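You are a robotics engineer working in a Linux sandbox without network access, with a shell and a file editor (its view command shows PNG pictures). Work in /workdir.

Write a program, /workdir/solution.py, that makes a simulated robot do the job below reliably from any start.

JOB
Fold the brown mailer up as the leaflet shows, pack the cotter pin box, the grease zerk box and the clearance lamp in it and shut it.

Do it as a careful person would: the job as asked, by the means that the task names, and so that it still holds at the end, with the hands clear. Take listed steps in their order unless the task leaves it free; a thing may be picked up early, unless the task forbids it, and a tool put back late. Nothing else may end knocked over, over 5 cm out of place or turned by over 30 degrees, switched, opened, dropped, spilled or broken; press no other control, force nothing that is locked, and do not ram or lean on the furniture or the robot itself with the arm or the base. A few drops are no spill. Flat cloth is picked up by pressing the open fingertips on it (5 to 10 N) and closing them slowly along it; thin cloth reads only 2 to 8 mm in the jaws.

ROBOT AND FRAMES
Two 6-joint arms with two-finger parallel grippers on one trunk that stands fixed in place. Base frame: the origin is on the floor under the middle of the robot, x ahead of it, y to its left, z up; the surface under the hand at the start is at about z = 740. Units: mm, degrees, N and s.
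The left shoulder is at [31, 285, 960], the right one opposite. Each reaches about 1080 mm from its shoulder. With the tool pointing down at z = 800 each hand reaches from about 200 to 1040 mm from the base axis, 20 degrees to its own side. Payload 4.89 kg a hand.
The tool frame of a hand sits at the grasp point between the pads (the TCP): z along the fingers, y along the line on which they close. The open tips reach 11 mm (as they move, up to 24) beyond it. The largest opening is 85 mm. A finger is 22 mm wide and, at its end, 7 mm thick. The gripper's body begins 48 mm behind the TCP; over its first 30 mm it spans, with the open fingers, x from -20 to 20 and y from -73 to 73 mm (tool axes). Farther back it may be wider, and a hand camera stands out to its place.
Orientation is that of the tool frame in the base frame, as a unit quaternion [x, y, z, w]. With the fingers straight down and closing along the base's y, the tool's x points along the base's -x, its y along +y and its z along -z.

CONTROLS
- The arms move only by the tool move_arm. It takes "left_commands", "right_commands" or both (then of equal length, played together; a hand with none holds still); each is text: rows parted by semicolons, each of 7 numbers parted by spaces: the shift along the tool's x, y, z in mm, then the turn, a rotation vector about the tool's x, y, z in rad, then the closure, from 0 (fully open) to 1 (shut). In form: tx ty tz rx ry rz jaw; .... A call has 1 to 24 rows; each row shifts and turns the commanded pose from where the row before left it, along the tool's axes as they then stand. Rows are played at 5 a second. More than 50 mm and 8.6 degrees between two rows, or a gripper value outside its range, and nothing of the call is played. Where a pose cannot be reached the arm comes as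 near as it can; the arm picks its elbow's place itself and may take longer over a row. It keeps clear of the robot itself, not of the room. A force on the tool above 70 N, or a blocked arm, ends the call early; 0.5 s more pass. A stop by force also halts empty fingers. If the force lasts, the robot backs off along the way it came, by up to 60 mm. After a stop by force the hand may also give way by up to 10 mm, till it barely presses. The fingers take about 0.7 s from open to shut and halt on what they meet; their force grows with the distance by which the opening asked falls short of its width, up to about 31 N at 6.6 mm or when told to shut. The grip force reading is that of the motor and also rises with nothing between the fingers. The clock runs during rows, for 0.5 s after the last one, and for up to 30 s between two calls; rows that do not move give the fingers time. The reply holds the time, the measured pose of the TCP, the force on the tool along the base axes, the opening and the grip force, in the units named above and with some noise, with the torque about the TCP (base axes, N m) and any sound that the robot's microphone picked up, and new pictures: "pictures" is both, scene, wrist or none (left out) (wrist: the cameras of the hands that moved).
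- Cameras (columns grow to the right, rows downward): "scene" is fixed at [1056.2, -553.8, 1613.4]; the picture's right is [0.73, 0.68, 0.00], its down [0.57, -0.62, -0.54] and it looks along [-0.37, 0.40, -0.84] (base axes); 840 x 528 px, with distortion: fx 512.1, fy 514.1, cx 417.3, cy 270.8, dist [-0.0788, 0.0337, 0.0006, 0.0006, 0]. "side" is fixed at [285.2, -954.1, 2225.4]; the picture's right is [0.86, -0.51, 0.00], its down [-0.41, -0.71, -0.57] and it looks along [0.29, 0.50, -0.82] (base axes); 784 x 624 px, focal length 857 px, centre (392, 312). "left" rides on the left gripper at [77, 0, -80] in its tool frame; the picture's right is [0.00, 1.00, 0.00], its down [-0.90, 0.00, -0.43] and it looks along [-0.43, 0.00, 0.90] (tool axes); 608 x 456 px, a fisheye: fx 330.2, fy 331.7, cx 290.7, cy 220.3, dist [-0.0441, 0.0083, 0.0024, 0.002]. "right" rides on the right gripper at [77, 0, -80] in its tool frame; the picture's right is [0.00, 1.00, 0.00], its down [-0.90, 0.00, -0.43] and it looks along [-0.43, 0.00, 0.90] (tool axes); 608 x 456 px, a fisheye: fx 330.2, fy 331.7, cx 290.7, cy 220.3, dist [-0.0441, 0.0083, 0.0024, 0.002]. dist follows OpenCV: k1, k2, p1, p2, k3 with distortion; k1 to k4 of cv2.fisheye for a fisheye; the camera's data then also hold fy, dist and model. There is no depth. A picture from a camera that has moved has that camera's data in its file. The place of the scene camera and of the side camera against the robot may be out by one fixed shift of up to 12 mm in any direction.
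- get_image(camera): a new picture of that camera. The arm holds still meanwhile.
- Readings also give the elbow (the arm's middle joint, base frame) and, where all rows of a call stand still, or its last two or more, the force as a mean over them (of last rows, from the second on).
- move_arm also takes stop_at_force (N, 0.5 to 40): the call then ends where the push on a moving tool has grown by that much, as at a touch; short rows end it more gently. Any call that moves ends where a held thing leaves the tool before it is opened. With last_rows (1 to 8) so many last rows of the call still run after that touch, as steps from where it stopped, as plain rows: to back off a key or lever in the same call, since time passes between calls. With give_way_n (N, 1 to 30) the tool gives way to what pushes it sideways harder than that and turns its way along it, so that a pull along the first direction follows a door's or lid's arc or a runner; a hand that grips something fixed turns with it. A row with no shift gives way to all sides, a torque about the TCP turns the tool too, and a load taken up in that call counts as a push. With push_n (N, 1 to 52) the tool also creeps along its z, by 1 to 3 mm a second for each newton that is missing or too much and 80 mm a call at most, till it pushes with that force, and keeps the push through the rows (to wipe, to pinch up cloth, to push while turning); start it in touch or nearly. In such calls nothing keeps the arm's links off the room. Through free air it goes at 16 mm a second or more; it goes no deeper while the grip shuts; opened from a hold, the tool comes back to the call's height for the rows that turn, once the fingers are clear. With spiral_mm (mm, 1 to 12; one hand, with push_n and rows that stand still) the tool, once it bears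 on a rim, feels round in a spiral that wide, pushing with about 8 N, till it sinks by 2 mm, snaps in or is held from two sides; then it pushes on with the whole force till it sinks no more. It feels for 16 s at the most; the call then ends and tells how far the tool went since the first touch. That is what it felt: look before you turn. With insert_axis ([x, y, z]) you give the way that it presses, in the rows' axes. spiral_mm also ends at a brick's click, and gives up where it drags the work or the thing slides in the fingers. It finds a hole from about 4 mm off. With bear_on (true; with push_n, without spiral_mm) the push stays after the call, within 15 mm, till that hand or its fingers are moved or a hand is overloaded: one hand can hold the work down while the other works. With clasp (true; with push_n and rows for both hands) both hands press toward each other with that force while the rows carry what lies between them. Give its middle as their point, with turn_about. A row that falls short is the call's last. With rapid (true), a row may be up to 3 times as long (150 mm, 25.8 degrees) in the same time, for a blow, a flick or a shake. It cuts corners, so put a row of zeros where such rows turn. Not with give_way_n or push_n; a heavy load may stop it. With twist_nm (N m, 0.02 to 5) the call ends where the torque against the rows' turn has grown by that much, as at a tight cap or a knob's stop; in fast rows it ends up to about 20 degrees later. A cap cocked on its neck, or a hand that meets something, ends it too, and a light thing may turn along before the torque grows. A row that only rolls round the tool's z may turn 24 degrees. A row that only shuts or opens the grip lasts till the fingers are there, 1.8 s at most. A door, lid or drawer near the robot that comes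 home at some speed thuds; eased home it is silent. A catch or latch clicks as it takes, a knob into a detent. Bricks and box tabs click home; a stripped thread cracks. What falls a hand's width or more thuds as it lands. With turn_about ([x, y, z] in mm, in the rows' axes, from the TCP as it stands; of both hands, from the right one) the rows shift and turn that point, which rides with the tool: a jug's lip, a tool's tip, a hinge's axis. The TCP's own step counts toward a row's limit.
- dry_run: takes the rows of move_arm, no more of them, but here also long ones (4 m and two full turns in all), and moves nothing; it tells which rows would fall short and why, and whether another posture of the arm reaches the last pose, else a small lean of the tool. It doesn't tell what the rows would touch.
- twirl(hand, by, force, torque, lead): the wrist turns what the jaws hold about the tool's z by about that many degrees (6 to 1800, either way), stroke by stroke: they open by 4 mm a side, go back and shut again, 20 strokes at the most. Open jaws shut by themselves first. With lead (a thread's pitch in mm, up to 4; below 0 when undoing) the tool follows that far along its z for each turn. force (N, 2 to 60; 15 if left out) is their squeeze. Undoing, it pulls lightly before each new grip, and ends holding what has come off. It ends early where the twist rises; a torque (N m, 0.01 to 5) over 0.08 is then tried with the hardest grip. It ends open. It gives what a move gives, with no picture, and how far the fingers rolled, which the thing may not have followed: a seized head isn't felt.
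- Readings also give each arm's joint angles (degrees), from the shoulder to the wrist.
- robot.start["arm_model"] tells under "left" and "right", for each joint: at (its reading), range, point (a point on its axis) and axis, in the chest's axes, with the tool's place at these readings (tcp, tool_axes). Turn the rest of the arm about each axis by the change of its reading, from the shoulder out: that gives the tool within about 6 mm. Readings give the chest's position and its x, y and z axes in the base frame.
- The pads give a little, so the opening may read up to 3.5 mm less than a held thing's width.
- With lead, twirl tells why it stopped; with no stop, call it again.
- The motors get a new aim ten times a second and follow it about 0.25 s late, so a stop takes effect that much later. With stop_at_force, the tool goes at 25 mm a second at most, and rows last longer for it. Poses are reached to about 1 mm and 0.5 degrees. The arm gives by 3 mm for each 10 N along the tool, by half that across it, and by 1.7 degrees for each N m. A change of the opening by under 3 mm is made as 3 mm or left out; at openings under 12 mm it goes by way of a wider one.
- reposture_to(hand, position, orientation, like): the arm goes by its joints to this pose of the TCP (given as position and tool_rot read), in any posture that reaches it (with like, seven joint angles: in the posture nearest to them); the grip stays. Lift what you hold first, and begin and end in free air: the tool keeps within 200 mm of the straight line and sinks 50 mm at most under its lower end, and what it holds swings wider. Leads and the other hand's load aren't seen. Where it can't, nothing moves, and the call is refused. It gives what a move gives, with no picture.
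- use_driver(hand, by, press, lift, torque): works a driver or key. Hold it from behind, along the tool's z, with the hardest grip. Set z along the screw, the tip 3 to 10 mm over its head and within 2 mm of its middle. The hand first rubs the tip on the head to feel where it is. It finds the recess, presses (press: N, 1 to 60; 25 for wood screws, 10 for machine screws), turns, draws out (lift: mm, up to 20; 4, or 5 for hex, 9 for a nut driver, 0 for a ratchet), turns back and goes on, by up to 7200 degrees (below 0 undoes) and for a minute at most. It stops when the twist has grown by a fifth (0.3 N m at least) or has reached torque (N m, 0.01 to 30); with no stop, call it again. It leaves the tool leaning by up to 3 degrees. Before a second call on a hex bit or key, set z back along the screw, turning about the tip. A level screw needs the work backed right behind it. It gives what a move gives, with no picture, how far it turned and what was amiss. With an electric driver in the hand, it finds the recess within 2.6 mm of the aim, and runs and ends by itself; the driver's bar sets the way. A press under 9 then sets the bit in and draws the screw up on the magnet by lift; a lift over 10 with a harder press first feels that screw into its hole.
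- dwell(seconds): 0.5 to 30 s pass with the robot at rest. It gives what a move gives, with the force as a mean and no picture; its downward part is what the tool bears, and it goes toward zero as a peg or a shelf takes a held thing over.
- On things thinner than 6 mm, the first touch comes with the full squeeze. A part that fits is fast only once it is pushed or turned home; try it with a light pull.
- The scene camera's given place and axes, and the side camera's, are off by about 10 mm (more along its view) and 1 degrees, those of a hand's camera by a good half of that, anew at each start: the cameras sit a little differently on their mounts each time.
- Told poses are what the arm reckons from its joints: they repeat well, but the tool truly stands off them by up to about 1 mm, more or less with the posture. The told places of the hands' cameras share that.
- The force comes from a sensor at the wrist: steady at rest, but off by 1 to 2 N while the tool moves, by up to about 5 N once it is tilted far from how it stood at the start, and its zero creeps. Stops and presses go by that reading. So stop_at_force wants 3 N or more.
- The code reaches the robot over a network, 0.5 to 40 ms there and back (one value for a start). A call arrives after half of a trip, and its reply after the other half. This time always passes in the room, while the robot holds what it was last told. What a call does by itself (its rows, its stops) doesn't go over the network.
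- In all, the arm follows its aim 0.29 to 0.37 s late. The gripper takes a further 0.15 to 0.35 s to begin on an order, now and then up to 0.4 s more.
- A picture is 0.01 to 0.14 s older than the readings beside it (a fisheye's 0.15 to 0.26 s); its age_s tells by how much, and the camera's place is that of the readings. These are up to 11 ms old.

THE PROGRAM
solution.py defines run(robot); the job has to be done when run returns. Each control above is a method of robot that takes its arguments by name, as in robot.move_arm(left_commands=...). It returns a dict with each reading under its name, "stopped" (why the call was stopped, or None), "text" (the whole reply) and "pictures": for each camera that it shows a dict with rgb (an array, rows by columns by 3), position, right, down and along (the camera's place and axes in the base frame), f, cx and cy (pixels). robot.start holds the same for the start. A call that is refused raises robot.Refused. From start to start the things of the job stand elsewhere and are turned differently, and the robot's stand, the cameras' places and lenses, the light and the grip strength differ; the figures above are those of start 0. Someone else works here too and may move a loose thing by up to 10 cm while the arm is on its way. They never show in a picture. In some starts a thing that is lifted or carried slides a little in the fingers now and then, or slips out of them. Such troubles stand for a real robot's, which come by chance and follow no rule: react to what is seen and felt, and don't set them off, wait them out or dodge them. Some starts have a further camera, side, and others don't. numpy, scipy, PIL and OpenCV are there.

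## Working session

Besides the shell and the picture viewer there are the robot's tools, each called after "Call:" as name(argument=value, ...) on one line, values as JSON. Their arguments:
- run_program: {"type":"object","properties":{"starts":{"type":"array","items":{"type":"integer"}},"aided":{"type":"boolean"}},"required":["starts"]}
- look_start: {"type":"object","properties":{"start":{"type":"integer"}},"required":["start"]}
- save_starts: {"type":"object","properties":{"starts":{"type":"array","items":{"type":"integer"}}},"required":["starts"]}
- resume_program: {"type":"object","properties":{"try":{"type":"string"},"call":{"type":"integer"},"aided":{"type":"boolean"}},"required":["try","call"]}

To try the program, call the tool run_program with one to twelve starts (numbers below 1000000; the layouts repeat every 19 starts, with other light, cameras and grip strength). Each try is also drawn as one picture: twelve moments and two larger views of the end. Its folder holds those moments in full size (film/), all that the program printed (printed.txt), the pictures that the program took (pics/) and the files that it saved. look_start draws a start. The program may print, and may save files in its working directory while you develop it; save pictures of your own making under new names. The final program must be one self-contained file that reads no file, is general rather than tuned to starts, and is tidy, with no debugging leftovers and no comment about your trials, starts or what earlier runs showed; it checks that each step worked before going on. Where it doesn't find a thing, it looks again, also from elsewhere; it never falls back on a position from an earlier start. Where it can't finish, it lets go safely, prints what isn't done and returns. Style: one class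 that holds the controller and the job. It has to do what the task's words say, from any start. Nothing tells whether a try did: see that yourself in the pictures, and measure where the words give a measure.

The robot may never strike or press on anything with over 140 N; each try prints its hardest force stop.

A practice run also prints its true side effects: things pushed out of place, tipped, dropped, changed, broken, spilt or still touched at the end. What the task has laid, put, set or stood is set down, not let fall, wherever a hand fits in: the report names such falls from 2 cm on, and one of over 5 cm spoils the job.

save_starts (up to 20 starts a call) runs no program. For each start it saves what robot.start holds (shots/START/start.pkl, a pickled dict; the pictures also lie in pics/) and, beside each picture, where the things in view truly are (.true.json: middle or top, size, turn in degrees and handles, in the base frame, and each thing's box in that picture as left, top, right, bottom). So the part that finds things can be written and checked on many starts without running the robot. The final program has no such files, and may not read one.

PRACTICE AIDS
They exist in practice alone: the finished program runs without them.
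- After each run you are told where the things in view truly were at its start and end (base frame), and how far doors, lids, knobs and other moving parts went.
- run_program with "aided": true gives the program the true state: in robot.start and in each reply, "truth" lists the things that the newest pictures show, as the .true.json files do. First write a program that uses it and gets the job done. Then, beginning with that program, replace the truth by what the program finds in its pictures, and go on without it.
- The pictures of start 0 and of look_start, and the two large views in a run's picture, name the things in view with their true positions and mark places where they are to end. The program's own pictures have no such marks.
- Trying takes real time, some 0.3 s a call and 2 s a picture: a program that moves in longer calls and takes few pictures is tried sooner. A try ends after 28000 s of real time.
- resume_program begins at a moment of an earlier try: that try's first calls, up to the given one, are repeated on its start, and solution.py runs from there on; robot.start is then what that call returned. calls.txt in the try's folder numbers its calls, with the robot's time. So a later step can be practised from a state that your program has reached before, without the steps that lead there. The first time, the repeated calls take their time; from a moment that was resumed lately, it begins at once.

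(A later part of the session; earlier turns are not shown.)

```bash
cd /workdir; cat dev/lib.py
```

```text
import numpy as np, cv2, pickle
from scipy.spatial.transform import Rotation as Rot
np.set_printoptions(precision=1, suppress=True, linewidth=200)
A = np.array
def unit(v):
    v = A(v, float); return v / np.linalg.norm(v)
def frame(z, y):
    z = unit(z); y = A(y, float); y = unit(y - z * (y @ z))
    return np.column_stack([np.cross(y, z), y, z])
def rz(d): return Rot.from_euler('z', d, degrees=True).as_matrix()
def rax(ax, d): return Rot.from_rotvec(unit(ax) * np.radians(d)).as_matrix()
SH = {'front wall':'F','back wall':'B','left front ear':'lfe','right front ear':'rfe','left back ear':'lbe','right back ear':'rbe',
      'left outer wall':'lo','left wall top':'lt','left inner wall':'li','right outer wall':'ro','right wall top':'rt','right inner wall':'ri',
      'lid':'LID','left lid wing':'lw','right lid wing':'rw','tuck flap':'tuck'}
HOME=np.diag([-1.,1,-1])
def wrist(R): return Rot.from_matrix(R@HOME).as_euler('YXZ',degrees=True)
class Dev:
    def __init__(s, robot):
        s.robot = robot; s.r = robot.start; s.T = {}
        s.p = {}; s.R = {}; s.j = {}
        for h in ('left', 'right'):
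            s.sync(h); s.j[h] = float(np.clip(1 - s.r[h + '_grip_width'] / 85, 0, 1))
        s.note(s.r)
    def sync(s, h):
        s.p[h] = A(s.r[h + '_position'], float); s.R[h] = Rot.from_quat(s.r[h + '_tool_rot']).as_matrix()
    def note(s, r):
        s.new = {}
        for t in r.get('truth') or []:
            s.T[t['name']] = t; s.new[t['name']] = t
    def angles(s):
        out = ' '.join('%s=%.0f' % (v, s.new['brown mailer ' + k]['now']) for k, v in SH.items() if 'brown mailer ' + k in s.new)
        m = s.new.get('brown mailer')
        return out + (' | %s yaw %s tilt %s' % (m['centre'], m['yaw'], m['tilt']) if m else '')
    def look(s, tag='', cams=('scene',)):
        new = {}
        for c in cams:
            r = s.robot.get_image(camera=c); s.note(r); new.update(s.new)
        s.new = new
        print(tag, s.angles())
        return r
    def st(s, tag, h):
        r = s.r
        print(tag, h, 't=%.1f' % r['clock'], 'p', A(r[h + '_position']), 'err', A(r[h + '_position']) - s.p[h], 'F', A(r[h + '_ft_force']), 'w', r[h + '_grip_width'], r['stopped'] or '')
    def rows(s, h, poses):
        p, R = s.p[h], s.R[h]; out = []
        for q, Q, j in poses:
            t = R.T @ (q - p); w = Rot.from_matrix(R.T @ Q).as_rotvec()
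            out.append('%.3f %.3f %.3f %.5f %.5f %.5f %.3f' % (*t, *w, j)); p, R = q, Q
        return '; '.join(out)
    def line(s, h, p=None, R=None, j=None, step=40, turn=8, n=1, frm=None):
        p0, R0, j0 = frm or (s.p[h], s.R[h], s.j[h])
        p = p0 if p is None else A(p, float); R = R0 if R is None else R; j = j0 if j is None else j
        a0, a1 = wrist(R0), wrist(R)
        n = max(n, int(np.ceil(np.linalg.norm(p - p0) / step)))
        while True:
            Q = Rot.from_euler('YXZ', a0 + np.linspace(0, 1, n + 1)[:, None] * (a1 - a0), degrees=True)
            if np.degrees((Q[:-1].inv() * Q[1:]).magnitude()).max() <= turn + 1e-6: break
            n += 1
        return [(p0 + (p - p0) * k / n, Q[k].as_matrix() @ HOME, j) for k in range(1, n + 1)]
    def chain(s, h, ways, step=40, turn=8):
        out = []; cur = (s.p[h], s.R[h], s.j[h])
        for w in ways:
            w = list(w) + [None] * (3 - len(w))
            out += s.line(h, w[0], w[1], w[2], step, turn, frm=cur); cur = out[-1]
        return out
    def play(s, paths, **kw):
        paths = {h: s.line(h, *v[0], step=45, turn=8.3) + v[1:] for h, v in paths.items()}
        n = max(len(v) for v in paths.values())
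        paths = {h: v + [v[-1]] * (n - len(v)) for h, v in paths.items()}
        for i in range(0, n, 24):
            a = {h + '_commands': s.rows(h, v[i:i + 24]) for h, v in paths.items()}
            s.r = s.robot.move_arm(**a, **kw); s.note(s.r)
            for h, v in paths.items():
                s.p[h], s.R[h], s.j[h] = v[i:i + 24][-1]
            extra = s.r['text'].split('chest axes')[1].split('\n')[1:]
            extra = [l[:260] for l in extra if l.strip() and 'changed by as much' not in l]
            if extra: print('   >>', extra)
            for h in paths:
                e = np.linalg.norm(A(s.r[h + '_position']) - s.p[h])
                if s.r['stopped'] or 'push_n' in kw or (extra and e > 3): s.sync(h)
                elif e > 5: print('   off', h, e)
            if s.r['stopped']:
                if 'stop_at_force' not in kw and 'limit' in s.r['stopped']: raise SystemExit('force stop')
                break
        return s.r
    def go(s, h, p=None, R=None, j=None, step=40, turn=8, n=1, **kw):
        return s.play({h: s.line(h, p, R, j, step, turn, n)}, **kw)
    def mailer(s):
        m = s.T['brown mailer']; c = A(m['centre'], float); c[2] = 740
        yaw = m['yaw']
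        s.c = c; s.M = rz(yaw); return c, s.M
    def W(s, u, v, w): return s.c + s.M @ A([u, v, w], float)
    def L(s, p): return s.M.T @ (A(p) - s.c)
    def tool(s, z, x):
        """rotation from tool z and x given in the mailer frame"""
        z = unit(s.M @ A(z, float)); x = s.M @ A(x, float); x = unit(x - z * (x @ z))
        return np.column_stack([x, np.cross(z, x), z])
    def tcp(s, uvw, R, off=(0, 0, 24)):
        return s.W(*uvw) - R @ A(off, float)
    def F(s, h): return s.M.T @ A(s.r[h + '_ft_force'])
    def tip(s, h, off=(0, 0, 24)):
        return s.L(A(s.r[h + '_position']) + Rot.from_quat(s.r[h + '_tool_rot']).as_matrix() @ A(off, float))
def sin(d): return np.sin(np.radians(d))
def cos(d): return np.cos(np.radians(d))
def ztip(w): return np.sqrt(57.5**2-(w/2-5.7)**2)-33.2
DOWN = A([0,0,-1.])
def lean(du=0, dv=0):
    """tool z for a hand whose body leans du degrees toward +u and dv toward +v"""
    return unit([-np.tan(np.radians(du)), -np.tan(np.radians(dv)), -1])
def hold(d, h, uv, R, o, w, n=35):
    d.go(h, d.tcp((*uv,15),R,o), R, 1-w/85); 
    if np.linalg.norm(A(d.r[h+'_position'])-d.p[h])>3: d.st('SHORT',h)
    d.go(h, d.tcp((*uv,-5),R,o), step=2, stop_at_force=4)
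    d.go(h, n=6, push_n=n, bear_on=True, insert_axis=list(R.T@DOWN))
def rep(d, tag, h, o=(0,0,24), cams=('scene',)):
    d.look('%s %s F%s %s'%(tag, d.tip(h,o), d.F(h), (d.r['stopped'] or '')[:60]), cams)
def settle(d, *hs):
    """re-base the commanded pose on the reading, in free air"""
    d.r = d.robot.dwell(seconds=0.5)
    for h in hs: d.sync(h)
def release(d, h, up=45):
    d.go(h, d.p[h]+[0,0,up], step=15); settle(d, h)
def square(d, goal):
    R=frame(DOWN,[0,1,0]); P={'left':(-205,0),'right':(205,0)}
    for k in range(4):
        d.mailer(); a=-90-d.T['brown mailer']['yaw']; t=A([*goal,740])-d.c
        if abs(a)<1 and np.linalg.norm(t)<5: break
        a*=1.3; t*=1.3
        d.play({h: d.chain(h,[(d.tcp((*P[h],60),R),R,1.),(d.tcp((*P[h],10),R),)]) for h in P})
        d.play({h: d.line(h,d.tcp((*P[h],-1),R),n=3)+[(d.c+t*s+rz(a*s)@(d.tcp((*P[h],-1),R)-d.c), R, 1.) for s in np.linspace(0,1,13)] for h in P})
        d.play({h: d.line(h,d.p[h]+[0,0,60]) for h in P}); d.look('dragged',('scene',))
    d.mailer()
def bpt(a,u,r,off=0):
    """point of the back wall plane at angle a, off = distance behind its outer face"""
    return A([u,56.5+r*cos(a)+(1.5+off)*sin(a),1.5+r*sin(a)-(1.5+off)*cos(a)])
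def fpt(a,u,r,off=0):
    return bpt(a,u,r,off)*[1,-1,1]
def arc(d,h,pose,a0,a1,step=6,w=2,**kw):
    n=max(1,int(np.ceil(abs(a1-a0)/step)))
    return d.play({h:[pose(x) for x in np.linspace(a0,a1,n+1)[1:]]+[pose(a1)]*w},**kw)
I=np.interp
TIP=A([(sx*x,sy*y,z) for x,y,z in ((9,6,0),(11,7,-4),(10,12,-6)) for sx in (1,-1) for sy in (1,-1)],float)
HAND={1:'right',-1:'left'}
def touch(d,P,n,R,gap=0):
    n=d.M@n
    return d.W(*P)+n*(max(-(TIP@R.T)@n)+gap)-R[:,2]*24
def earface(s,e,wall,a,r,h):
    """e=+1 back, -1 front"""
    up=A([0,e*cos(wall),sin(wall)]); inn=A([0,-e*sin(wall),cos(wall)]); out=A([s,0,0.])
    n=out*sin(a)-inn*cos(a)
    return A([s*94.8,e*56.5,1.5])+up*h+(out*cos(a)+inn*sin(a))*r+1.5*n, n
def ang(d,k): return d.T['brown mailer '+k]['now']
def finger(w,k):
    """outline of one fingertip (k=+-1: on which side of the tool's y)"""
    return A([(x,k*(w/2+y),ztip(w)+z) for x in (-10,10) for y,z in ((0,0),(7,0),(12,-6))],float)
def touch1(d,P,n,R,w,k):
    n=d.M@n; F=finger(w,k); c=A([0,k*(w/2+3.5),ztip(w)])
    return d.W(*P)+n*max(-((F-c)@R.T)@n)-R@c
def earsteps(d,s):
    h=HAND[s]
    def back(a):
        R=d.tool(-unit([s*I(a,[0,60,110,160],[.77,.77,.55,.25]),I(a,[0,40,75,110,160],[.25,.12,-.17,-.33,-.38]),I(a,[0,60,110,160],[.58,.58,.78,.9])]),[0,-1,I(a,[0,90],[.5,0])])
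        return touch(d,*earface(s,1,I(a,[0,60,100,160],[85,89,85,72]),a,I(a,[0,60,160],[40,41,40]),I(a,[0,75,130],[17,17,30])),R),R,1.
    def front(a):
        R=d.tool(lean(s*I(a,[0,90,160],[25,25,20]),I(a,[0,90,160],[-15,-10,3])),[0,-1,0])
        return touch(d,*earface(s,-1,90,a,39,44),R),R,1.
    p,R,_=back(-22)
    d.play({h:d.chain(h,[(d.tcp((220*s,-40,130),R),R,1.),(p+d.M@[60*s,10,45],),(p,)])})
    arc(d,h,back,-22,160,step=10); rep(d,'back ear',h)
    d.robot.dwell(seconds=5)
    arc(d,h,back,160,70,step=10); rep(d,'rest',h)
    p,R,_=front(-30)
    d.play({h:d.chain(h,[(d.p[h]+d.M@[50*s,0,75],),(p+d.M@[20*s,-5,60],R),(p,)])})
    arc(d,h,front,-30,157,step=10); rep(d,'front ear',h)
    d.robot.dwell(seconds=3)
    arc(d,h,front,157,70,step=10); rep(d,'rest',h)
    d.go(h,d.p[h]+d.M@[50*s,0,55])
def nudge(d,s):
    h=HAND[s]; R=d.tool(-unit([.8*s,.45,.4]),[0,0,1])
    def nud(a): return touch(d,bpt(a,70*s,110),A([0,sin(a),-cos(a)]),R),R,1.
    p,R,_=nud(55)
    d.play({h:d.chain(h,[(p+d.M@[130*s,0,40],R),(p,)])})
    arc(d,h,nud,55,100); arc(d,h,nud,100,70); rep(d,'nudged',h)
    d.go(h,d.p[h]+d.M@[140*s,0,30])
def raise_side(d,s):
    h,o=HAND[s],HAND[-s]; V=-25
    R=d.tool(lean(45*s,0),[0,-1,0]); dd=A([s*.707,0,.707]); m=A([-s*.707,0,.707])
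    def lift(a):
        if a<=45:
            E=A([s*(98.2+150*cos(a)+1.5*sin(a)),V,150*sin(a)]); tip=E-I(a,[14,45],[18,25])*dd-12*m
            return d.tcp(tip,R),R,1.
        n=A([s*sin(a),0,-cos(a)])
        return touch(d,A([s*(98.2+125*cos(a)),V,1.5+125*sin(a)])+1.5*n,n,R),R,1.
    p,R,_=lift(14); g,G=d.p[o].copy(),d.R[o].copy()
    def tilt(a):
        Q=rax(d.M@[0,-s,0],a); c=d.W(-s*99,0,0); return c+Q@(g-c),Q@G,1.
    d.play({h:d.chain(h,[(p+d.M@[45*s,0,60],R),(p+d.M@[45*s,0,0],)])})
    arc(d,o,tilt,0,8,step=2); rep(d,'tilted',h)
    d.go(h,p,step=15); arc(d,o,tilt,8,0,step=2); rep(d,'on finger',h)
    arc(d,h,lift,14,97); rep(d,97,h)
def roll_side(d,s):
    h,o=HAND[s],HAND[-s]; V=-5
    def roll(f,w=58):
        R=d.tool(lean(s*I(f,[100,150],[15,0]),-5),[0,-1,0])
        t=min(f*.75,90)
        S=A([s*(98.2-6.8*sin(t)),V,74.6+6.8*cos(t)]); n=A([s*cos(f),0,sin(f)]); r=I(f,[0,90,180],[50,48,45])
        return touch1(d,S+r*A([-s*sin(f),0,cos(f)])+1.5*n,n,R,w,s),R,1-w/85
    p,R,_=roll(15,0)
    d.go(h,p,R)
    p,R,j=roll(35)
    d.go(h,p,R,j,n=3); d.go(h,n=3); rep(d,35,h)
    arc(d,h,roll,35,125); rep(d,125,h,cams=('scene',o))
    R=d.tool(lean(0,-5),[0,-1,0])
    for w,z in ((46,32),(37,24),(29,17),(20,13),(10,14)):
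        d.go(h,d.tcp((s*(100-w/2),V,z),R,(0,0,ztip(w))),R,1-w/85,n=2); d.go(h,n=1)
    d.go(h,j=1.,n=3); rep(d,'shut %s'%d.r[h+'_grip_width'],h)
    d.go(h,j=.7,n=3); rep(d,'open',h)
    d.go(h,d.tcp((s*95,V,90),R)); d.go(h,d.tcp((s*90,V,84),R),j=1.,n=4)
    d.go(h,d.tcp((s*90,V,65),R),step=1.5,stop_at_force=20); rep(d,'pressed',h)
    d.go(h,d.p[h]+[0,0,50]); d.look('',('scene',))
def grip_front(d,s):
    o=HAND[-s]; RL=d.tool(lean(-25*s,0),[-s,0,0])
    d.play({o:d.chain(o,[(d.tcp((-110*s,-58,140),RL),RL,.55),(d.tcp((-70*s,-58,110),RL),),(d.tcp((-38*s,-57,37),RL),)])})
    d.go(o,j=1.,n=2); d.go(o,d.tcp((-38*s,-56.5,36),RL),n=2); rep(d,'grip',o); d.mailer()
def ungrip(d,o):
    d.go(o,j=.6,n=3); d.go(o,d.p[o]-d.R[o][:,2]*90)
def pack(d,h,name,u0,u1):
    t=d.T[name]; L,W,H=t['size']; c=A([*t['centre'][:2],740.]); yaw=(t['yaw']+90)%180-90
    RP=d.tool(lean(0,-12),[0,-1,0]); R=rz(yaw-(d.T['brown mailer']['yaw']+90))@RP
    off=A([0,0,ztip(W)]); j=lambda w:1-w/85; z=5
    d.play({h:d.chain(h,[([*d.p[h][:2],max(d.p[h][2],1020)],None,j(W+24)),(c+[0,0,280],R),(c+[0,0,z]-R@off,)])})
    d.go(h,j=j(W-2.5),n=3); d.st('gripped',h); print(d.r[h+'_finger_force'])
    d.play({h:d.chain(h,[(d.p[h]+[0,0,130],),(d.tcp((-170*(1 if h=='left' else -1),-30,130),RP,off),RP),(d.tcp((u0,-10,110),RP,off),),(d.tcp((u0,4,z+3+8),RP,off),)])}); d.st('over',h)
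    d.go(h,d.tcp((u0,4,z+3-2),RP,off),step=1,stop_at_force=3); d.st('down',h); print(d.tip(h,off))
    d.go(h,j=j(W+8),n=3); d.go(h,d.p[h]+[0,0,25])
    if u1!=u0:
        k=np.sign(u1); d.go(h,j=1.,n=3)
        d.play({h:d.chain(h,[(d.tcp((u0-k*(W/2+18),4,32),RP),),(d.tcp((u0-k*(W/2+18),4,9),RP),),(d.tcp((u1-k*(W/2+11),4,9),RP),),(d.tcp((u1-k*(W/2+16),4,12),RP),)],step=8)})
    d.play({h:d.chain(h,[(d.tcp((0,-15,110),RP),),(d.tcp((-220*(1 if h=='left' else -1),-30,150),RP),)])})
    d.look('',('scene','side',h)); t=d.T[name]; print(name,d.L(t['centre']),t['yaw'],t['tilt'])
def pack2(d,h,name,u0,u1,sq):
    j=lambda w:1-w/85; z=5; sg=-1 if h=='left' else 1
    RP=d.tool(lean(0,-12),[0,-1,0])
    def where():
        t=d.T[name]; yaw=(t['yaw']+90)%180-90
        return t['size'][1],A([*t['centre'][:2],740.]),rz(yaw-(d.T['brown mailer']['yaw']+90))@RP
    for attempt in range(3):
        W,c,R=where(); off=A([0,0,ztip(W)])
        d.play({h:d.chain(h,[([*d.p[h][:2],max(d.p[h][2],920)],None,j(W+24)),(c+[0,0,180],R)])})
        for k in range(3):
            d.go(h,c+[0,0,70]-R@off,R); d.look('',(h,)); c0=c; W,c,R=where()
            if np.linalg.norm(c-c0)<3: break
            print('moved',c-c0)
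        d.go(h,c+[0,0,z]-R@off,R,step=25)
        d.go(h,j=j(W-sq),n=3); d.st('gripped',h); print(d.r[h+'_finger_force'])
        d.go(h,d.p[h]+[0,0,15],step=8); d.r=d.robot.dwell(seconds=.5); d.st('lifted',h)
        d.mailer()
        d.play({h:d.chain(h,[(d.tcp((200*sg,0,25),RP,off),RP),(d.tcp((170*sg,-10,105),RP,off),),(d.tcp((u0,-6,105),RP,off),),(d.tcp((u0,4,z+3+8),RP,off),)],step=30)}); d.st('over',h)
        if d.r['stopped']: d.look('',(h,'scene','side')); print(d.T[name]); continue
        break
    d.go(h,d.tcp((u0,4,z+3-3),RP,off),step=1,stop_at_force=3); d.st('down',h); print(d.tip(h,off))
    d.go(h,j=j(W+6),n=3); d.go(h,d.p[h]+[0,0,25]); d.look('',(h,)); t=d.T[name]; print(name,d.L(t['centre']),t['yaw'],t['tilt'])
    if u1!=u0:
        k=np.sign(u1); d.go(h,j=1.,n=3)
        d.play({h:d.chain(h,[(d.tcp((u0-k*(W/2+18),4,32),RP),),(d.tcp((u0-k*(W/2+18),4,9),RP),),(d.tcp((u1-k*(W/2+11),4,9),RP),),(d.tcp((u1-k*(W/2+16),4,12),RP),)],step=8)})
    d.play({h:d.chain(h,[(d.tcp((0,-15,110),RP),)])})
    d.look('',('scene','side',h)); t=d.T[name]; print(name,d.L(t['centre']),t['yaw'],t['tilt'])
    d.go(h,d.tcp((220*sg,-30,150),RP))
PAN={'F':(None,(0,-56.5),(-1,0,0)),'B':(None,(0,56.5),(1,0,0)),'LID':('B',(0,129.5),(1,0,0)),'tuck':('LID',(0,239),(1,0,0)),
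     'rw':('LID',(86.8,0),(0,-1,0)),'lw':('LID',(-86.8,0),(0,1,0))}
def xf(n,an):
    if n is None: return np.eye(3),np.zeros(3)
    par,pt,ax=PAN[n]; R,t=xf(par,an); Q=rax(ax,an.get(n,0)); p=A([*pt,1.5])
    return R@Q,t+R@(p-Q@p)
def face(name,an,u,v,w=0.):
    Q,t=xf(name,an); return t+Q@A([u,v,w]),-Q[:,2]
def grip_mid(d,s):
    o=HAND[-s]; RL=d.tool(lean(-8*s,0),[-s,0,0])
    d.play({o:d.chain(o,[(d.tcp((-200*s,-75,140),RL),RL,.7),(d.tcp((-24*s,-75,110),RL),),(d.tcp((-21*s,-58,90),RL),),(d.tcp((-14*s,-57,37),RL),)])})
    d.go(o,j=1.,n=2); d.go(o,d.tcp((-14*s,-56.5,36),RL),n=2); rep(d,'grip',o); d.mailer()
def ungrip_mid(d,s):
    o=HAND[-s]; RL=d.R[o]
    d.go(o,j=.7,n=3); d.play({o:d.chain(o,[(d.tcp((-21*s,-58,90),RL),),(d.tcp((-24*s,-80,115),RL),),(d.tcp((-260*s,-80,150),RL),)])})
def wingstep(d,s,peak=168):
    h=HAND[s]; nm='rw' if s>0 else 'lw'
    def wing(a):
        l=I(a,[0,20,60,90,120,150,170],[0,9,6,0,-6,-10,-11])
        P,n=face(nm,{'B':90,'LID':l,nm:a},s*(86.8+47),129.5+62)
        az=I(a,[0,90,170],[30,-5,-38]); el=I(a,[0,90,170],[25,20,15])
        R=d.tool(-A([s*cos(az)*cos(el),sin(az)*cos(el),sin(el)]),[0,0,1])
        return touch(d,P,n,R),R,1.
    p,R,_=wing(-25)
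    d.play({h:d.chain(h,[(d.tcp((260*s,-60,170),R),R,1.),(p+d.M@[90*s,10,20],),(p,)])}); d.st('start',h)
    a0=-25
    for a in (40,90,130,150,peak):
        arc(d,h,wing,a0,a,step=10); rep(d,'wing %d'%a,h,cams=('scene','side')); a0=a
    d.robot.dwell(seconds=3)
    arc(d,h,wing,peak,70,step=10); rep(d,'rest',h,cams=('scene','side',h))
    d.go(h,d.p[h]+d.M@[130*s,0,30])
def flapstep(d,peak=105):
    h='right'; g=55
    def flap(t,j=1.,out=0):
        Q,o=xf('tuck',{'B':90,'tuck':t,'LID':I(t,[0,70],[0,-15])}); R=d.tool(Q@[-cos(g),-sin(g),0],Q@[1,0,0])
        return d.tcp(o+Q@A([42,239+22,1.5]),R)-R[:,2]*out,R,j
    d.play({h:d.chain(h,[(d.tcp((240,-20,260),flap(0)[1]),flap(0)[1],.55),flap(0,.55,90),flap(0,.55)])}); d.st('start',h)
    d.go(h,j=1.,n=3); rep(d,'pinch %s'%d.r[h+'_grip_width'],h,cams=('scene','side'))
    a0=0
    for a in (45,90,peak):
        arc(d,h,flap,a0,a,step=7); rep(d,'flap %d w %s'%(a,d.r[h+'_grip_width']),h,cams=('scene','side')); a0=a
    d.robot.dwell(seconds=3)
    arc(d,h,flap,peak,55,step=7); d.go(h,j=.55,n=3); d.go(h,*flap(55,.55,100)); rep(d,'rest',h,cams=('scene','side'))
def forkpose(d,l,t,b,w=62,u=0,a=None,back=27):
    an={'B':90,'LID':l,'tuck':t}
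    if a is None:
        a=-b*cos(t)+np.sqrt(w*w-(b*sin(t))**2)
        PA=face('LID',an,u,239-a)[0]; PB=face('tuck',an,u,239+b)[0]; y=unit(PB-PA)
        if y[2]>sin(back): y=A([0,-cos(back),sin(back)]); PA=PB-y*w
    else:
        PA=face('LID',an,u,239-a)[0]; y=A([0,-cos(b),sin(b)]); PB=PA+y*w
    z=np.cross([1.,0,0],y); R=d.tool(z,[1,0,0])
    return d.W(*((PA+PB)/2-z*ztip(w))),R,1-w/85
def closestep(d):
    h='right'; cams=('scene','side'); U=-12
    RB=d.tool(-unit([-.68,.47,.56]),[0,0,1]); pb=touch(d,A([-35,58.5,45.]),A([0,1,0.]),RB)
    d.play({'left':d.chain('left',[(d.tcp((-240,60,150),RB),RB,1.),(d.tcp((-170,130,90),RB),),(pb+d.M@[0,25,0],),(pb,)])}); rep(d,'stop','left')
    K=A([(0,50,45),(3,68,45),(8,80,46),(15,87,48),(30,92,50),(42,106,51),(48,114,51),(54,115,51),(60,110,44),(68,103,28),(76,97,10)],float)
    f=lambda k:forkpose(d,*[I(k,range(len(K)),K[:,i]) for i in range(3)],u=U)
    p,R,j=f(0)
    d.play({h:d.chain(h,[(d.tcp((200,20,280),R),R,j),(p+[0,0,45],),(p,)])})
    arc(d,h,f,0,4,step=.34,w=0)
    for k in range(4,len(K)-1):
        arc(d,h,f,k,k+1,step=.34,w=0); rep(d,str(K[k+1]),h,cams=cams)
    y=d.M.T@d.R[h][:,1]; b0=np.degrees(np.arcsin(y[2]))
    G=A([(76,b0,62),(80,15,54),(86,15,50),(90,15,50),(92,15,50)])
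    g=lambda k:forkpose(d,I(k,range(len(G)),G[:,0]),90,I(k,range(len(G)),G[:,1]),a=I(k,range(len(G)),G[:,2]),u=U)
    for k in range(len(G)-1):
        arc(d,h,g,k,k+1,step=.26,w=0); rep(d,str(G[k+1]),h,cams=cams)
    d.go(h,d.p[h]+[0,0,90]); rep(d,'end',h,cams=('scene','side',h))
    d.robot.dwell(seconds=10); d.look('',cams)
```

```bash
cd /workdir; for n in 018 019 024 027 030 031 032; do echo "=== $n"; d=$(ls -d runs/${n}_start*|head -1); L=$(grep -n "^def run" $d/solution.py | tail -1 | cut -d: -f1); sed -n "$L,\$p" $d/solution.py; done; echo; echo === 033; d=runs/033_start4; L=$(grep -n "^def run" $d/solution.py | tail -1 | cut -d: -f1); sed -n "$((L-12)),\$p" $d/solution.py; cat dev/arm.py
```

```text
=== 018
def run(robot):
    d = Dev(robot); d.look(); d.mailer()
    square(d,(578,-40))
    RD=d.tool(DOWN,[0,-1,0])
    def pose(a,u=58):
        dv=unit([.85,np.interp(a,[15,90,140],[.1,.3,.1]),np.interp(a,[15,90,140],[.45,.4,.6])])
        R=d.tool(-dv,[0,0,1]); n=A([0,sin(a),-cos(a)])
        return d.tcp(bpt(a,u,196,11+max(0,-(dv@n))*28),R),R,1.
    p,R,_=pose(10)
    d.play({'left':d.chain('left',[(d.tcp((-40,-120,60),RD),RD),(d.tcp((-40,-120,10),RD),)]),
            'right':d.chain('right',[(d.tcp((130,270,110),R),R),(d.tcp((120,262,22),R),)])})
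    d.st('r','right')
    for w in (-4,-8,-12,-16):
        d.go('left',d.tcp((-40,-120,w),RD),step=4); rep(d,'seesaw','left')
    d.go('right',d.tcp((58,254,18),R),step=15); rep(d,'under','right')
    d.go('left',d.tcp((-40,-120,50),RD),step=8); rep(d,'up','left')
    RL=d.tool(lean(-50,-10),[0,-1,0])
    d.go('left',d.tcp((-65,-10,60),RL),RL)
    d.go('left',d.tcp((-65,-10,15),RL))
    d.go('left',d.tcp((-65,-10,0),RL),step=2,stop_at_force=6)
    d.go('left', n=6, push_n=35, bear_on=True, insert_axis=list(RL.T@DOWN)); rep(d,'held','left')
    a0=12
    for a in (30,50,70,85,100):
        d.play({'right':[pose(x) for x in np.linspace(a0,a,5)[1:]]+[pose(a)]*2}); a0=a; rep(d,'B%d'%a,'right')
    d.play({'right':[pose(x) for x in np.linspace(a0,40,9)[1:]]}); rep(d,'rest','right',cams=('scene','side'))
=== 019
def run(robot):
    d = Dev(robot); d.look(); d.mailer()
    def lid(a,u=58):
        dv=unit([.85,np.interp(a,[15,90,140],[.1,.3,.1]),np.interp(a,[15,90,140],[.45,.4,.6])])
        R=d.tool(-dv,[0,0,1]); n=A([0,sin(a),-cos(a)])
        return d.tcp(bpt(a,u,196,11+max(0,-(dv@n))*28),R),R,1.
    RF=d.tool(lean(15,-28),[0,-1,0])
    def front(a):
        R=d.tool(lean(15,np.interp(a,[90,150],[-28,-5])),[0,-1,0])
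        r=np.interp(a,[0,70,100],[72,72,62]); s=np.interp(a,[0,40,70,100],[18,13,10,0])
        return d.tcp(fpt(a,35,r),R,(-11,0,24-s)),R,1.
    p,R,_=front(-8)
    d.play({'right': d.chain('right',[(d.p['right']+d.M@[110,10,20],),(d.tcp((200,100,150),R),),(d.tcp((100,-150,80),R),R),(p+d.M@[0,-30,60],),(p+d.M@[0,-30,0],),(p,)])}); rep(d,'under','right')
    arc(d,'right',front,-8,100); rep(d,100,'right')
    arc(d,'right',front,100,45); rep(d,45,'right')
    release(d,'left',20)
    RL=d.tool(lean(-30,0),[0,-1,0])
    d.go('left',d.tcp((-190,0,40),RL),RL)
    hold(d,'left',(-190,0),RL,(0,0,24),0,40); rep(d,'held','left')
    p,R,_=lid(35)
    d.play({'right': d.chain('right',[(d.p['right']+d.M@[0,-10,70],),(d.tcp((200,0,170),R),),(p+d.M@[130,10,20],R),(p,)])}); rep(d,'under','right')
    arc(d,'right',lid,35,130); rep(d,130,'right')
    arc(d,'right',lid,130,140); rep(d,140,'right')
    arc(d,'right',lid,140,148); rep(d,148,'right')
    robot.dwell(seconds=10)
    arc(d,'right',lid,148,65); rep(d,'rest','right')
    p,R,_=front(50)
    d.play({'right': d.chain('right',[(d.p['right']+d.M@[140,10,0],),(d.tcp((200,0,200),R),),(p+d.M@[30,-20,70],R),(p+d.M@[0,-10,0],),(p,)])}); rep(d,'under','right')
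    arc(d,'right',front,50,135); rep(d,135,'right')
    arc(d,'right',front,135,150); rep(d,150,'right')
    robot.dwell(seconds=10)
    arc(d,'right',front,150,65); rep(d,'rest','right')
=== 024
def run(robot):
    d = Dev(robot); d.look(); d.mailer(); d.j['left']=1.
    def lid(a,k=0):
        dv=unit((1-k)*A([.85,I(a,[15,90,140],[.1,.3,.1]),I(a,[15,90,140],[.45,.4,.6])])+k*A([I(a,[80,140],[.62,.55]),I(a,[80,140],[.68,.3]),I(a,[80,140],[.4,.78])]))
        R=d.tool(-dv,[0,0,1]); n=A([0,sin(a),-cos(a)])
        return touch(d,bpt(a,58-8*k,196-136*k),n,R,max(0,-(dv@n))*28),R,1.
    def front(a):
        R=d.tool(lean(15,np.interp(a,[90,150],[-28,-5])),[0,-1,0])
        r=np.interp(a,[0,70,100],[72,72,62]); s=np.interp(a,[0,40,70,100],[18,13,10,0])
        return d.tcp(fpt(a,35,r),R,(-11,0,24-s)),R,1.
    arc(d,'right',lid,35,128,w=0); arc(d,'right',lambda k:lid(128,k),0,1,step=.12); rep(d,128,'right')
    wall=lambda a:lid(a,1)
    arc(d,'right',wall,128,145); rep(d,145,'right',cams=('scene','left','right'))
    arc(d,'right',wall,145,152); rep(d,152,'right',cams=('scene','left','right'))
    robot.dwell(seconds=10)
    arc(d,'right',wall,152,75); rep(d,'rest','right')
    p,R,_=front(50)
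    d.play({'right': d.chain('right',[(d.p['right']+d.M@[150,20,40],),(d.tcp((220,0,200),R),),(p+d.M@[30,-20,70],R),(p+d.M@[0,-10,0],),(p,)])})
    arc(d,'right',front,50,150); rep(d,150,'right')
    robot.dwell(seconds=10)
    arc(d,'right',front,150,65); rep(d,'rest','right')
    s=1; h,o=HAND[s],HAND[-s]
    d.go('right',d.p['right']+d.M@[60,-10,80])
    release(d,'left',60); d.look(); d.mailer()
    RL=d.tool(lean(-25*s,0),[-s,0,0])
    d.play({o:d.chain(o,[(d.tcp((-190*s,-20,130),RL),RL,.55),(d.tcp((-70*s,-58,110),RL),),(d.tcp((-45*s,-58,37),RL),)])})
    d.go(o,j=1.,n=2); d.go(o,d.tcp((-45*s,-56.5,36),RL),n=2); rep(d,'grip',o); d.mailer()
    earsteps(d,s); nudge(d,s); raise_side(d,s); roll_side(d,s)
=== 027
def run(robot):
    d = Dev(robot); d.look(); d.mailer(); d.j['left']=1.
    ungrip(d,'left'); d.go('left',d.p['left']+d.M@[-120,0,0])
    s=-1; grip_front(d,s); earsteps(d,s); raise_side(d,s); roll_side(d,s); ungrip(d,'right'); d.look('',('scene','side','left','right'))
=== 030
def run(robot):
    d = Dev(robot); d.look('',('scene','side')); d.mailer()
    d.go('left',d.p['left']+d.M@[-160,-40,30])
    d.go('right',d.p['right']+d.M@[120,-10,10])
    grip_mid(d,-1); wingstep(d,-1); ungrip_mid(d,-1)
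    grip_mid(d,1); flapstep(d); wingstep(d,1); ungrip_mid(d,1); d.look('',('scene','side','left','right'))
=== 031
def run(robot):
    d = Dev(robot); d.look('',('scene','side')); d.mailer(); d.j['left']=1.
    flapstep(d); wingstep(d,1,164); ungrip_mid(d,1); d.look('',('scene','side','left','right')); d.mailer()
    closestep(d)
=== 032
def run(robot):
    d = Dev(robot); d.look('',('scene','side')); d.mailer()
    closestep(d)

=== 033
    d.play({h:d.chain(h,[(d.tcp((200,20,280),R),R,j),(p+[0,0,45],),(p,)])})
    arc(d,h,f,0,4,step=.34,w=0)
    for k in range(4,len(K)-1):
        arc(d,h,f,k,k+1,step=.34,w=0); rep(d,str(K[k+1]),h,cams=cams)
    y=d.M.T@d.R[h][:,1]; b0=np.degrees(np.arcsin(y[2]))
    G=A([(76,b0,62),(80,15,54),(86,15,50),(90,15,50),(92,15,50)])
    g=lambda k:forkpose(d,I(k,range(len(G)),G[:,0]),90,I(k,range(len(G)),G[:,1]),a=I(k,range(len(G)),G[:,2]),u=U)
    for k in range(len(G)-1):
        arc(d,h,g,k,k+1,step=.26,w=0); rep(d,str(G[k+1]),h,cams=cams)
    d.go(h,d.p[h]+[0,0,90]); rep(d,'end',h,cams=('scene','side',h))
    d.robot.dwell(seconds=10); d.look('',cams)
def eul(p,s,t): return Rot.from_euler('YXZ',[p,s,t],degrees=True).as_matrix()@HOME
def run(robot):
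    d = Dev(robot); S={'left':1,'right':-1}
    def both(f,**kw):
        d.play({h:d.chain(h,f(h,s)) for h,s in S.items()})
        for h in S: d.note(robot.get_image(camera=h))
    both(lambda h,s:[([*d.p[h][:2],max(d.p[h][2],1080)],None,1.),([690,240*s,1190],eul(5,0,0))])
    both(lambda h,s:[([760,330*s,1150],eul(-8,0,80*s))])
    d.note(robot.get_image(camera='scene')); d.mailer(); T=d.W(0,60,0); T[0]=np.clip(T[0],620,820); T[1]=np.clip(T[1],-150,150)
    for h,s in S.items():
        o='left' if h=='right' else 'right'
        d.go(o,[600,-430*s,1100],HOME)
        for e,D in (((-12,0,-75*s),430),((0,-18*s,0),340),((-8,8*s,75*s),400)):
            R=eul(*e); d.go(h,T-R@(A([77,0,-80])+D*A([-.2,0,.98])),R); d.st('view',h); d.note(robot.get_image(camera=h))
    d.go('right',[650,-250,1000],HOME); d.go('left',[650,250,1000],HOME)
    def state():
        d.look('',('left','right','scene')); d.mailer(); return d.c.copy(),d.T['brown mailer']['yaw']
    yaw=d.T['brown mailer']['yaw']; a=(yaw+90+180)%360-180
    spots={'left':(-205,0),'right':(205,0)} if abs(a)<45 else {'left':(0,-95),'right':(0,270)} if a<0 else {'left':(0,270),'right':(0,-95)}
    for depth,t,rot,n in ((3,(0,30,0),0,6),(1.2,(0,-30,0),0,15),(3,(0,0,0),-15*np.sign(a),8),(1.2,(0,0,0),-15*np.sign(a),8)):
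        c0,y0=state(); t=A(t,float); P={h:d.W(*spots[h],0) for h in S}; m=(P['left']+P['right'])/2
        d.play({h:d.chain(h,[(P[h]+[0,0,70],HOME,1.),(P[h]+[0,0,24+9],)]) for h in S})
        d.play({h:d.line(h,P[h]+[0,0,27-depth],n=3)+[(P[h]+[0,0,27-depth],HOME,1.)]*2 for h in S}); F0=[d.r[h+'_ft_force'] for h in S]
        d.play({h:[(m+t*k+rz(rot*k)@(P[h]+[0,0,27-depth]-m),rz(rot*k)@HOME,1.) for k in np.linspace(0,1,n+1)[1:]] for h in S}); F1=[d.r[h+'_ft_force'] for h in S]
        d.play({h:d.chain(h,[(d.p[h]+[0,0,15],),(d.p[h]+[0,0,200],HOME)]) for h in S})
        c1,y1=state(); print('DRAG',depth,t,rot,'->',c1-(m+rz(y1-y0)@(c0-m)),(y1-y0+180)%360-180,F0,F1)
import numpy as np, pickle
from scipy.spatial.transform import Rotation as Rot
A=np.array
S=pickle.load(open('/workdir/shots/12/start.pkl','rb'))
class Arm:
    def __init__(s,h,st=S):
        m=st['arm_model'][h]; k=[0,1,3,4,5,6]; s.h=h
        s.at=A(m['at'])[k]; s.rng=A(m['range'])[k]; s.pt=A(m['point'])[k]+A(st['chest position']); s.ax=A(m['axis'])[k]; s.ax/=np.linalg.norm(s.ax,axis=1)[:,None]
        s.tcp=A(m['tcp'])+A(st['chest position']); s.R=A(m['tool_axes']).T; s.q=s.at.copy()
    def fk(s,q):
        R=np.eye(3); t=np.zeros(3); P=[]; X=[]
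        for i in range(6):
            P.append(R@s.pt[i]+t); X.append(R@s.ax[i])
            Q=Rot.from_rotvec(s.ax[i]*np.radians(q[i]-s.at[i])).as_matrix()
            t=t+R@(s.pt[i]-Q@s.pt[i]); R=R@Q
        return R@s.tcp+t,R@s.R,A(P),A(X)
    def ik(s,p,R,q=None):
        q=(s.q if q is None else q).copy()
        for it in range(60):
            a,Q,P,X=s.fk(q); e=np.r_[(p-a)/200,Rot.from_matrix(R@Q.T).as_rotvec()]
            if np.linalg.norm(e)<1e-3: break
            J=np.vstack([np.cross(X,a-P).T/200,X.T]); dq=np.degrees(J.T@np.linalg.solve(J@J.T+1e-4*np.eye(6),e))
            q+=dq/max(1,abs(dq).max()/8)
        s.q=q; s.P=P; return q,np.linalg.norm(e)
    def to(s,p,R):
        a,Q,_,_=s.fk(s.q); w=Rot.from_matrix(Q.T@R).as_rotvec(); n=int(max(np.linalg.norm(p-a)/30,np.degrees(np.linalg.norm(w))/5))+1; out=[]
        for k in range(1,n+1): out.append(s.ik(a+(p-a)*k/n,Q@Rot.from_rotvec(w*k/n).as_matrix())[0])
        return A(out)
def seg(a,b,n=8): return a+(b-a)*np.linspace(0,1,n)[:,None]
def spheres(a):
    """rough envelope of the arm behind the gripper: (centres, radii)"""
    tcp,R,P,X=a.fk(a.q); y=X[3]*np.sign((P[4]-P[3])@X[3])
    fl=tcp-R[:,2]*142; w=tcp-R[:,2]*242
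    parts=[(seg(P[2],P[3]),42),(seg(P[3]-y*45,P[4]),42),(seg(P[4]+(P[4]-w)*.2,w),42),(seg(w-R[:,2]*20,fl),42),(seg(P[1],P[2]+y*130),58)]
    return np.vstack([p for p,r in parts]),np.concatenate([[r]*len(p) for p,r in parts])
def gap(a,b):
    (P,r),(Q,s)=spheres(a),spheres(b)
    return (np.linalg.norm(P[:,None]-Q,axis=-1)-r[:,None]-s).min()
def low(a):
    P,r=spheres(a); return (P[:,2]-r).min()-740
```

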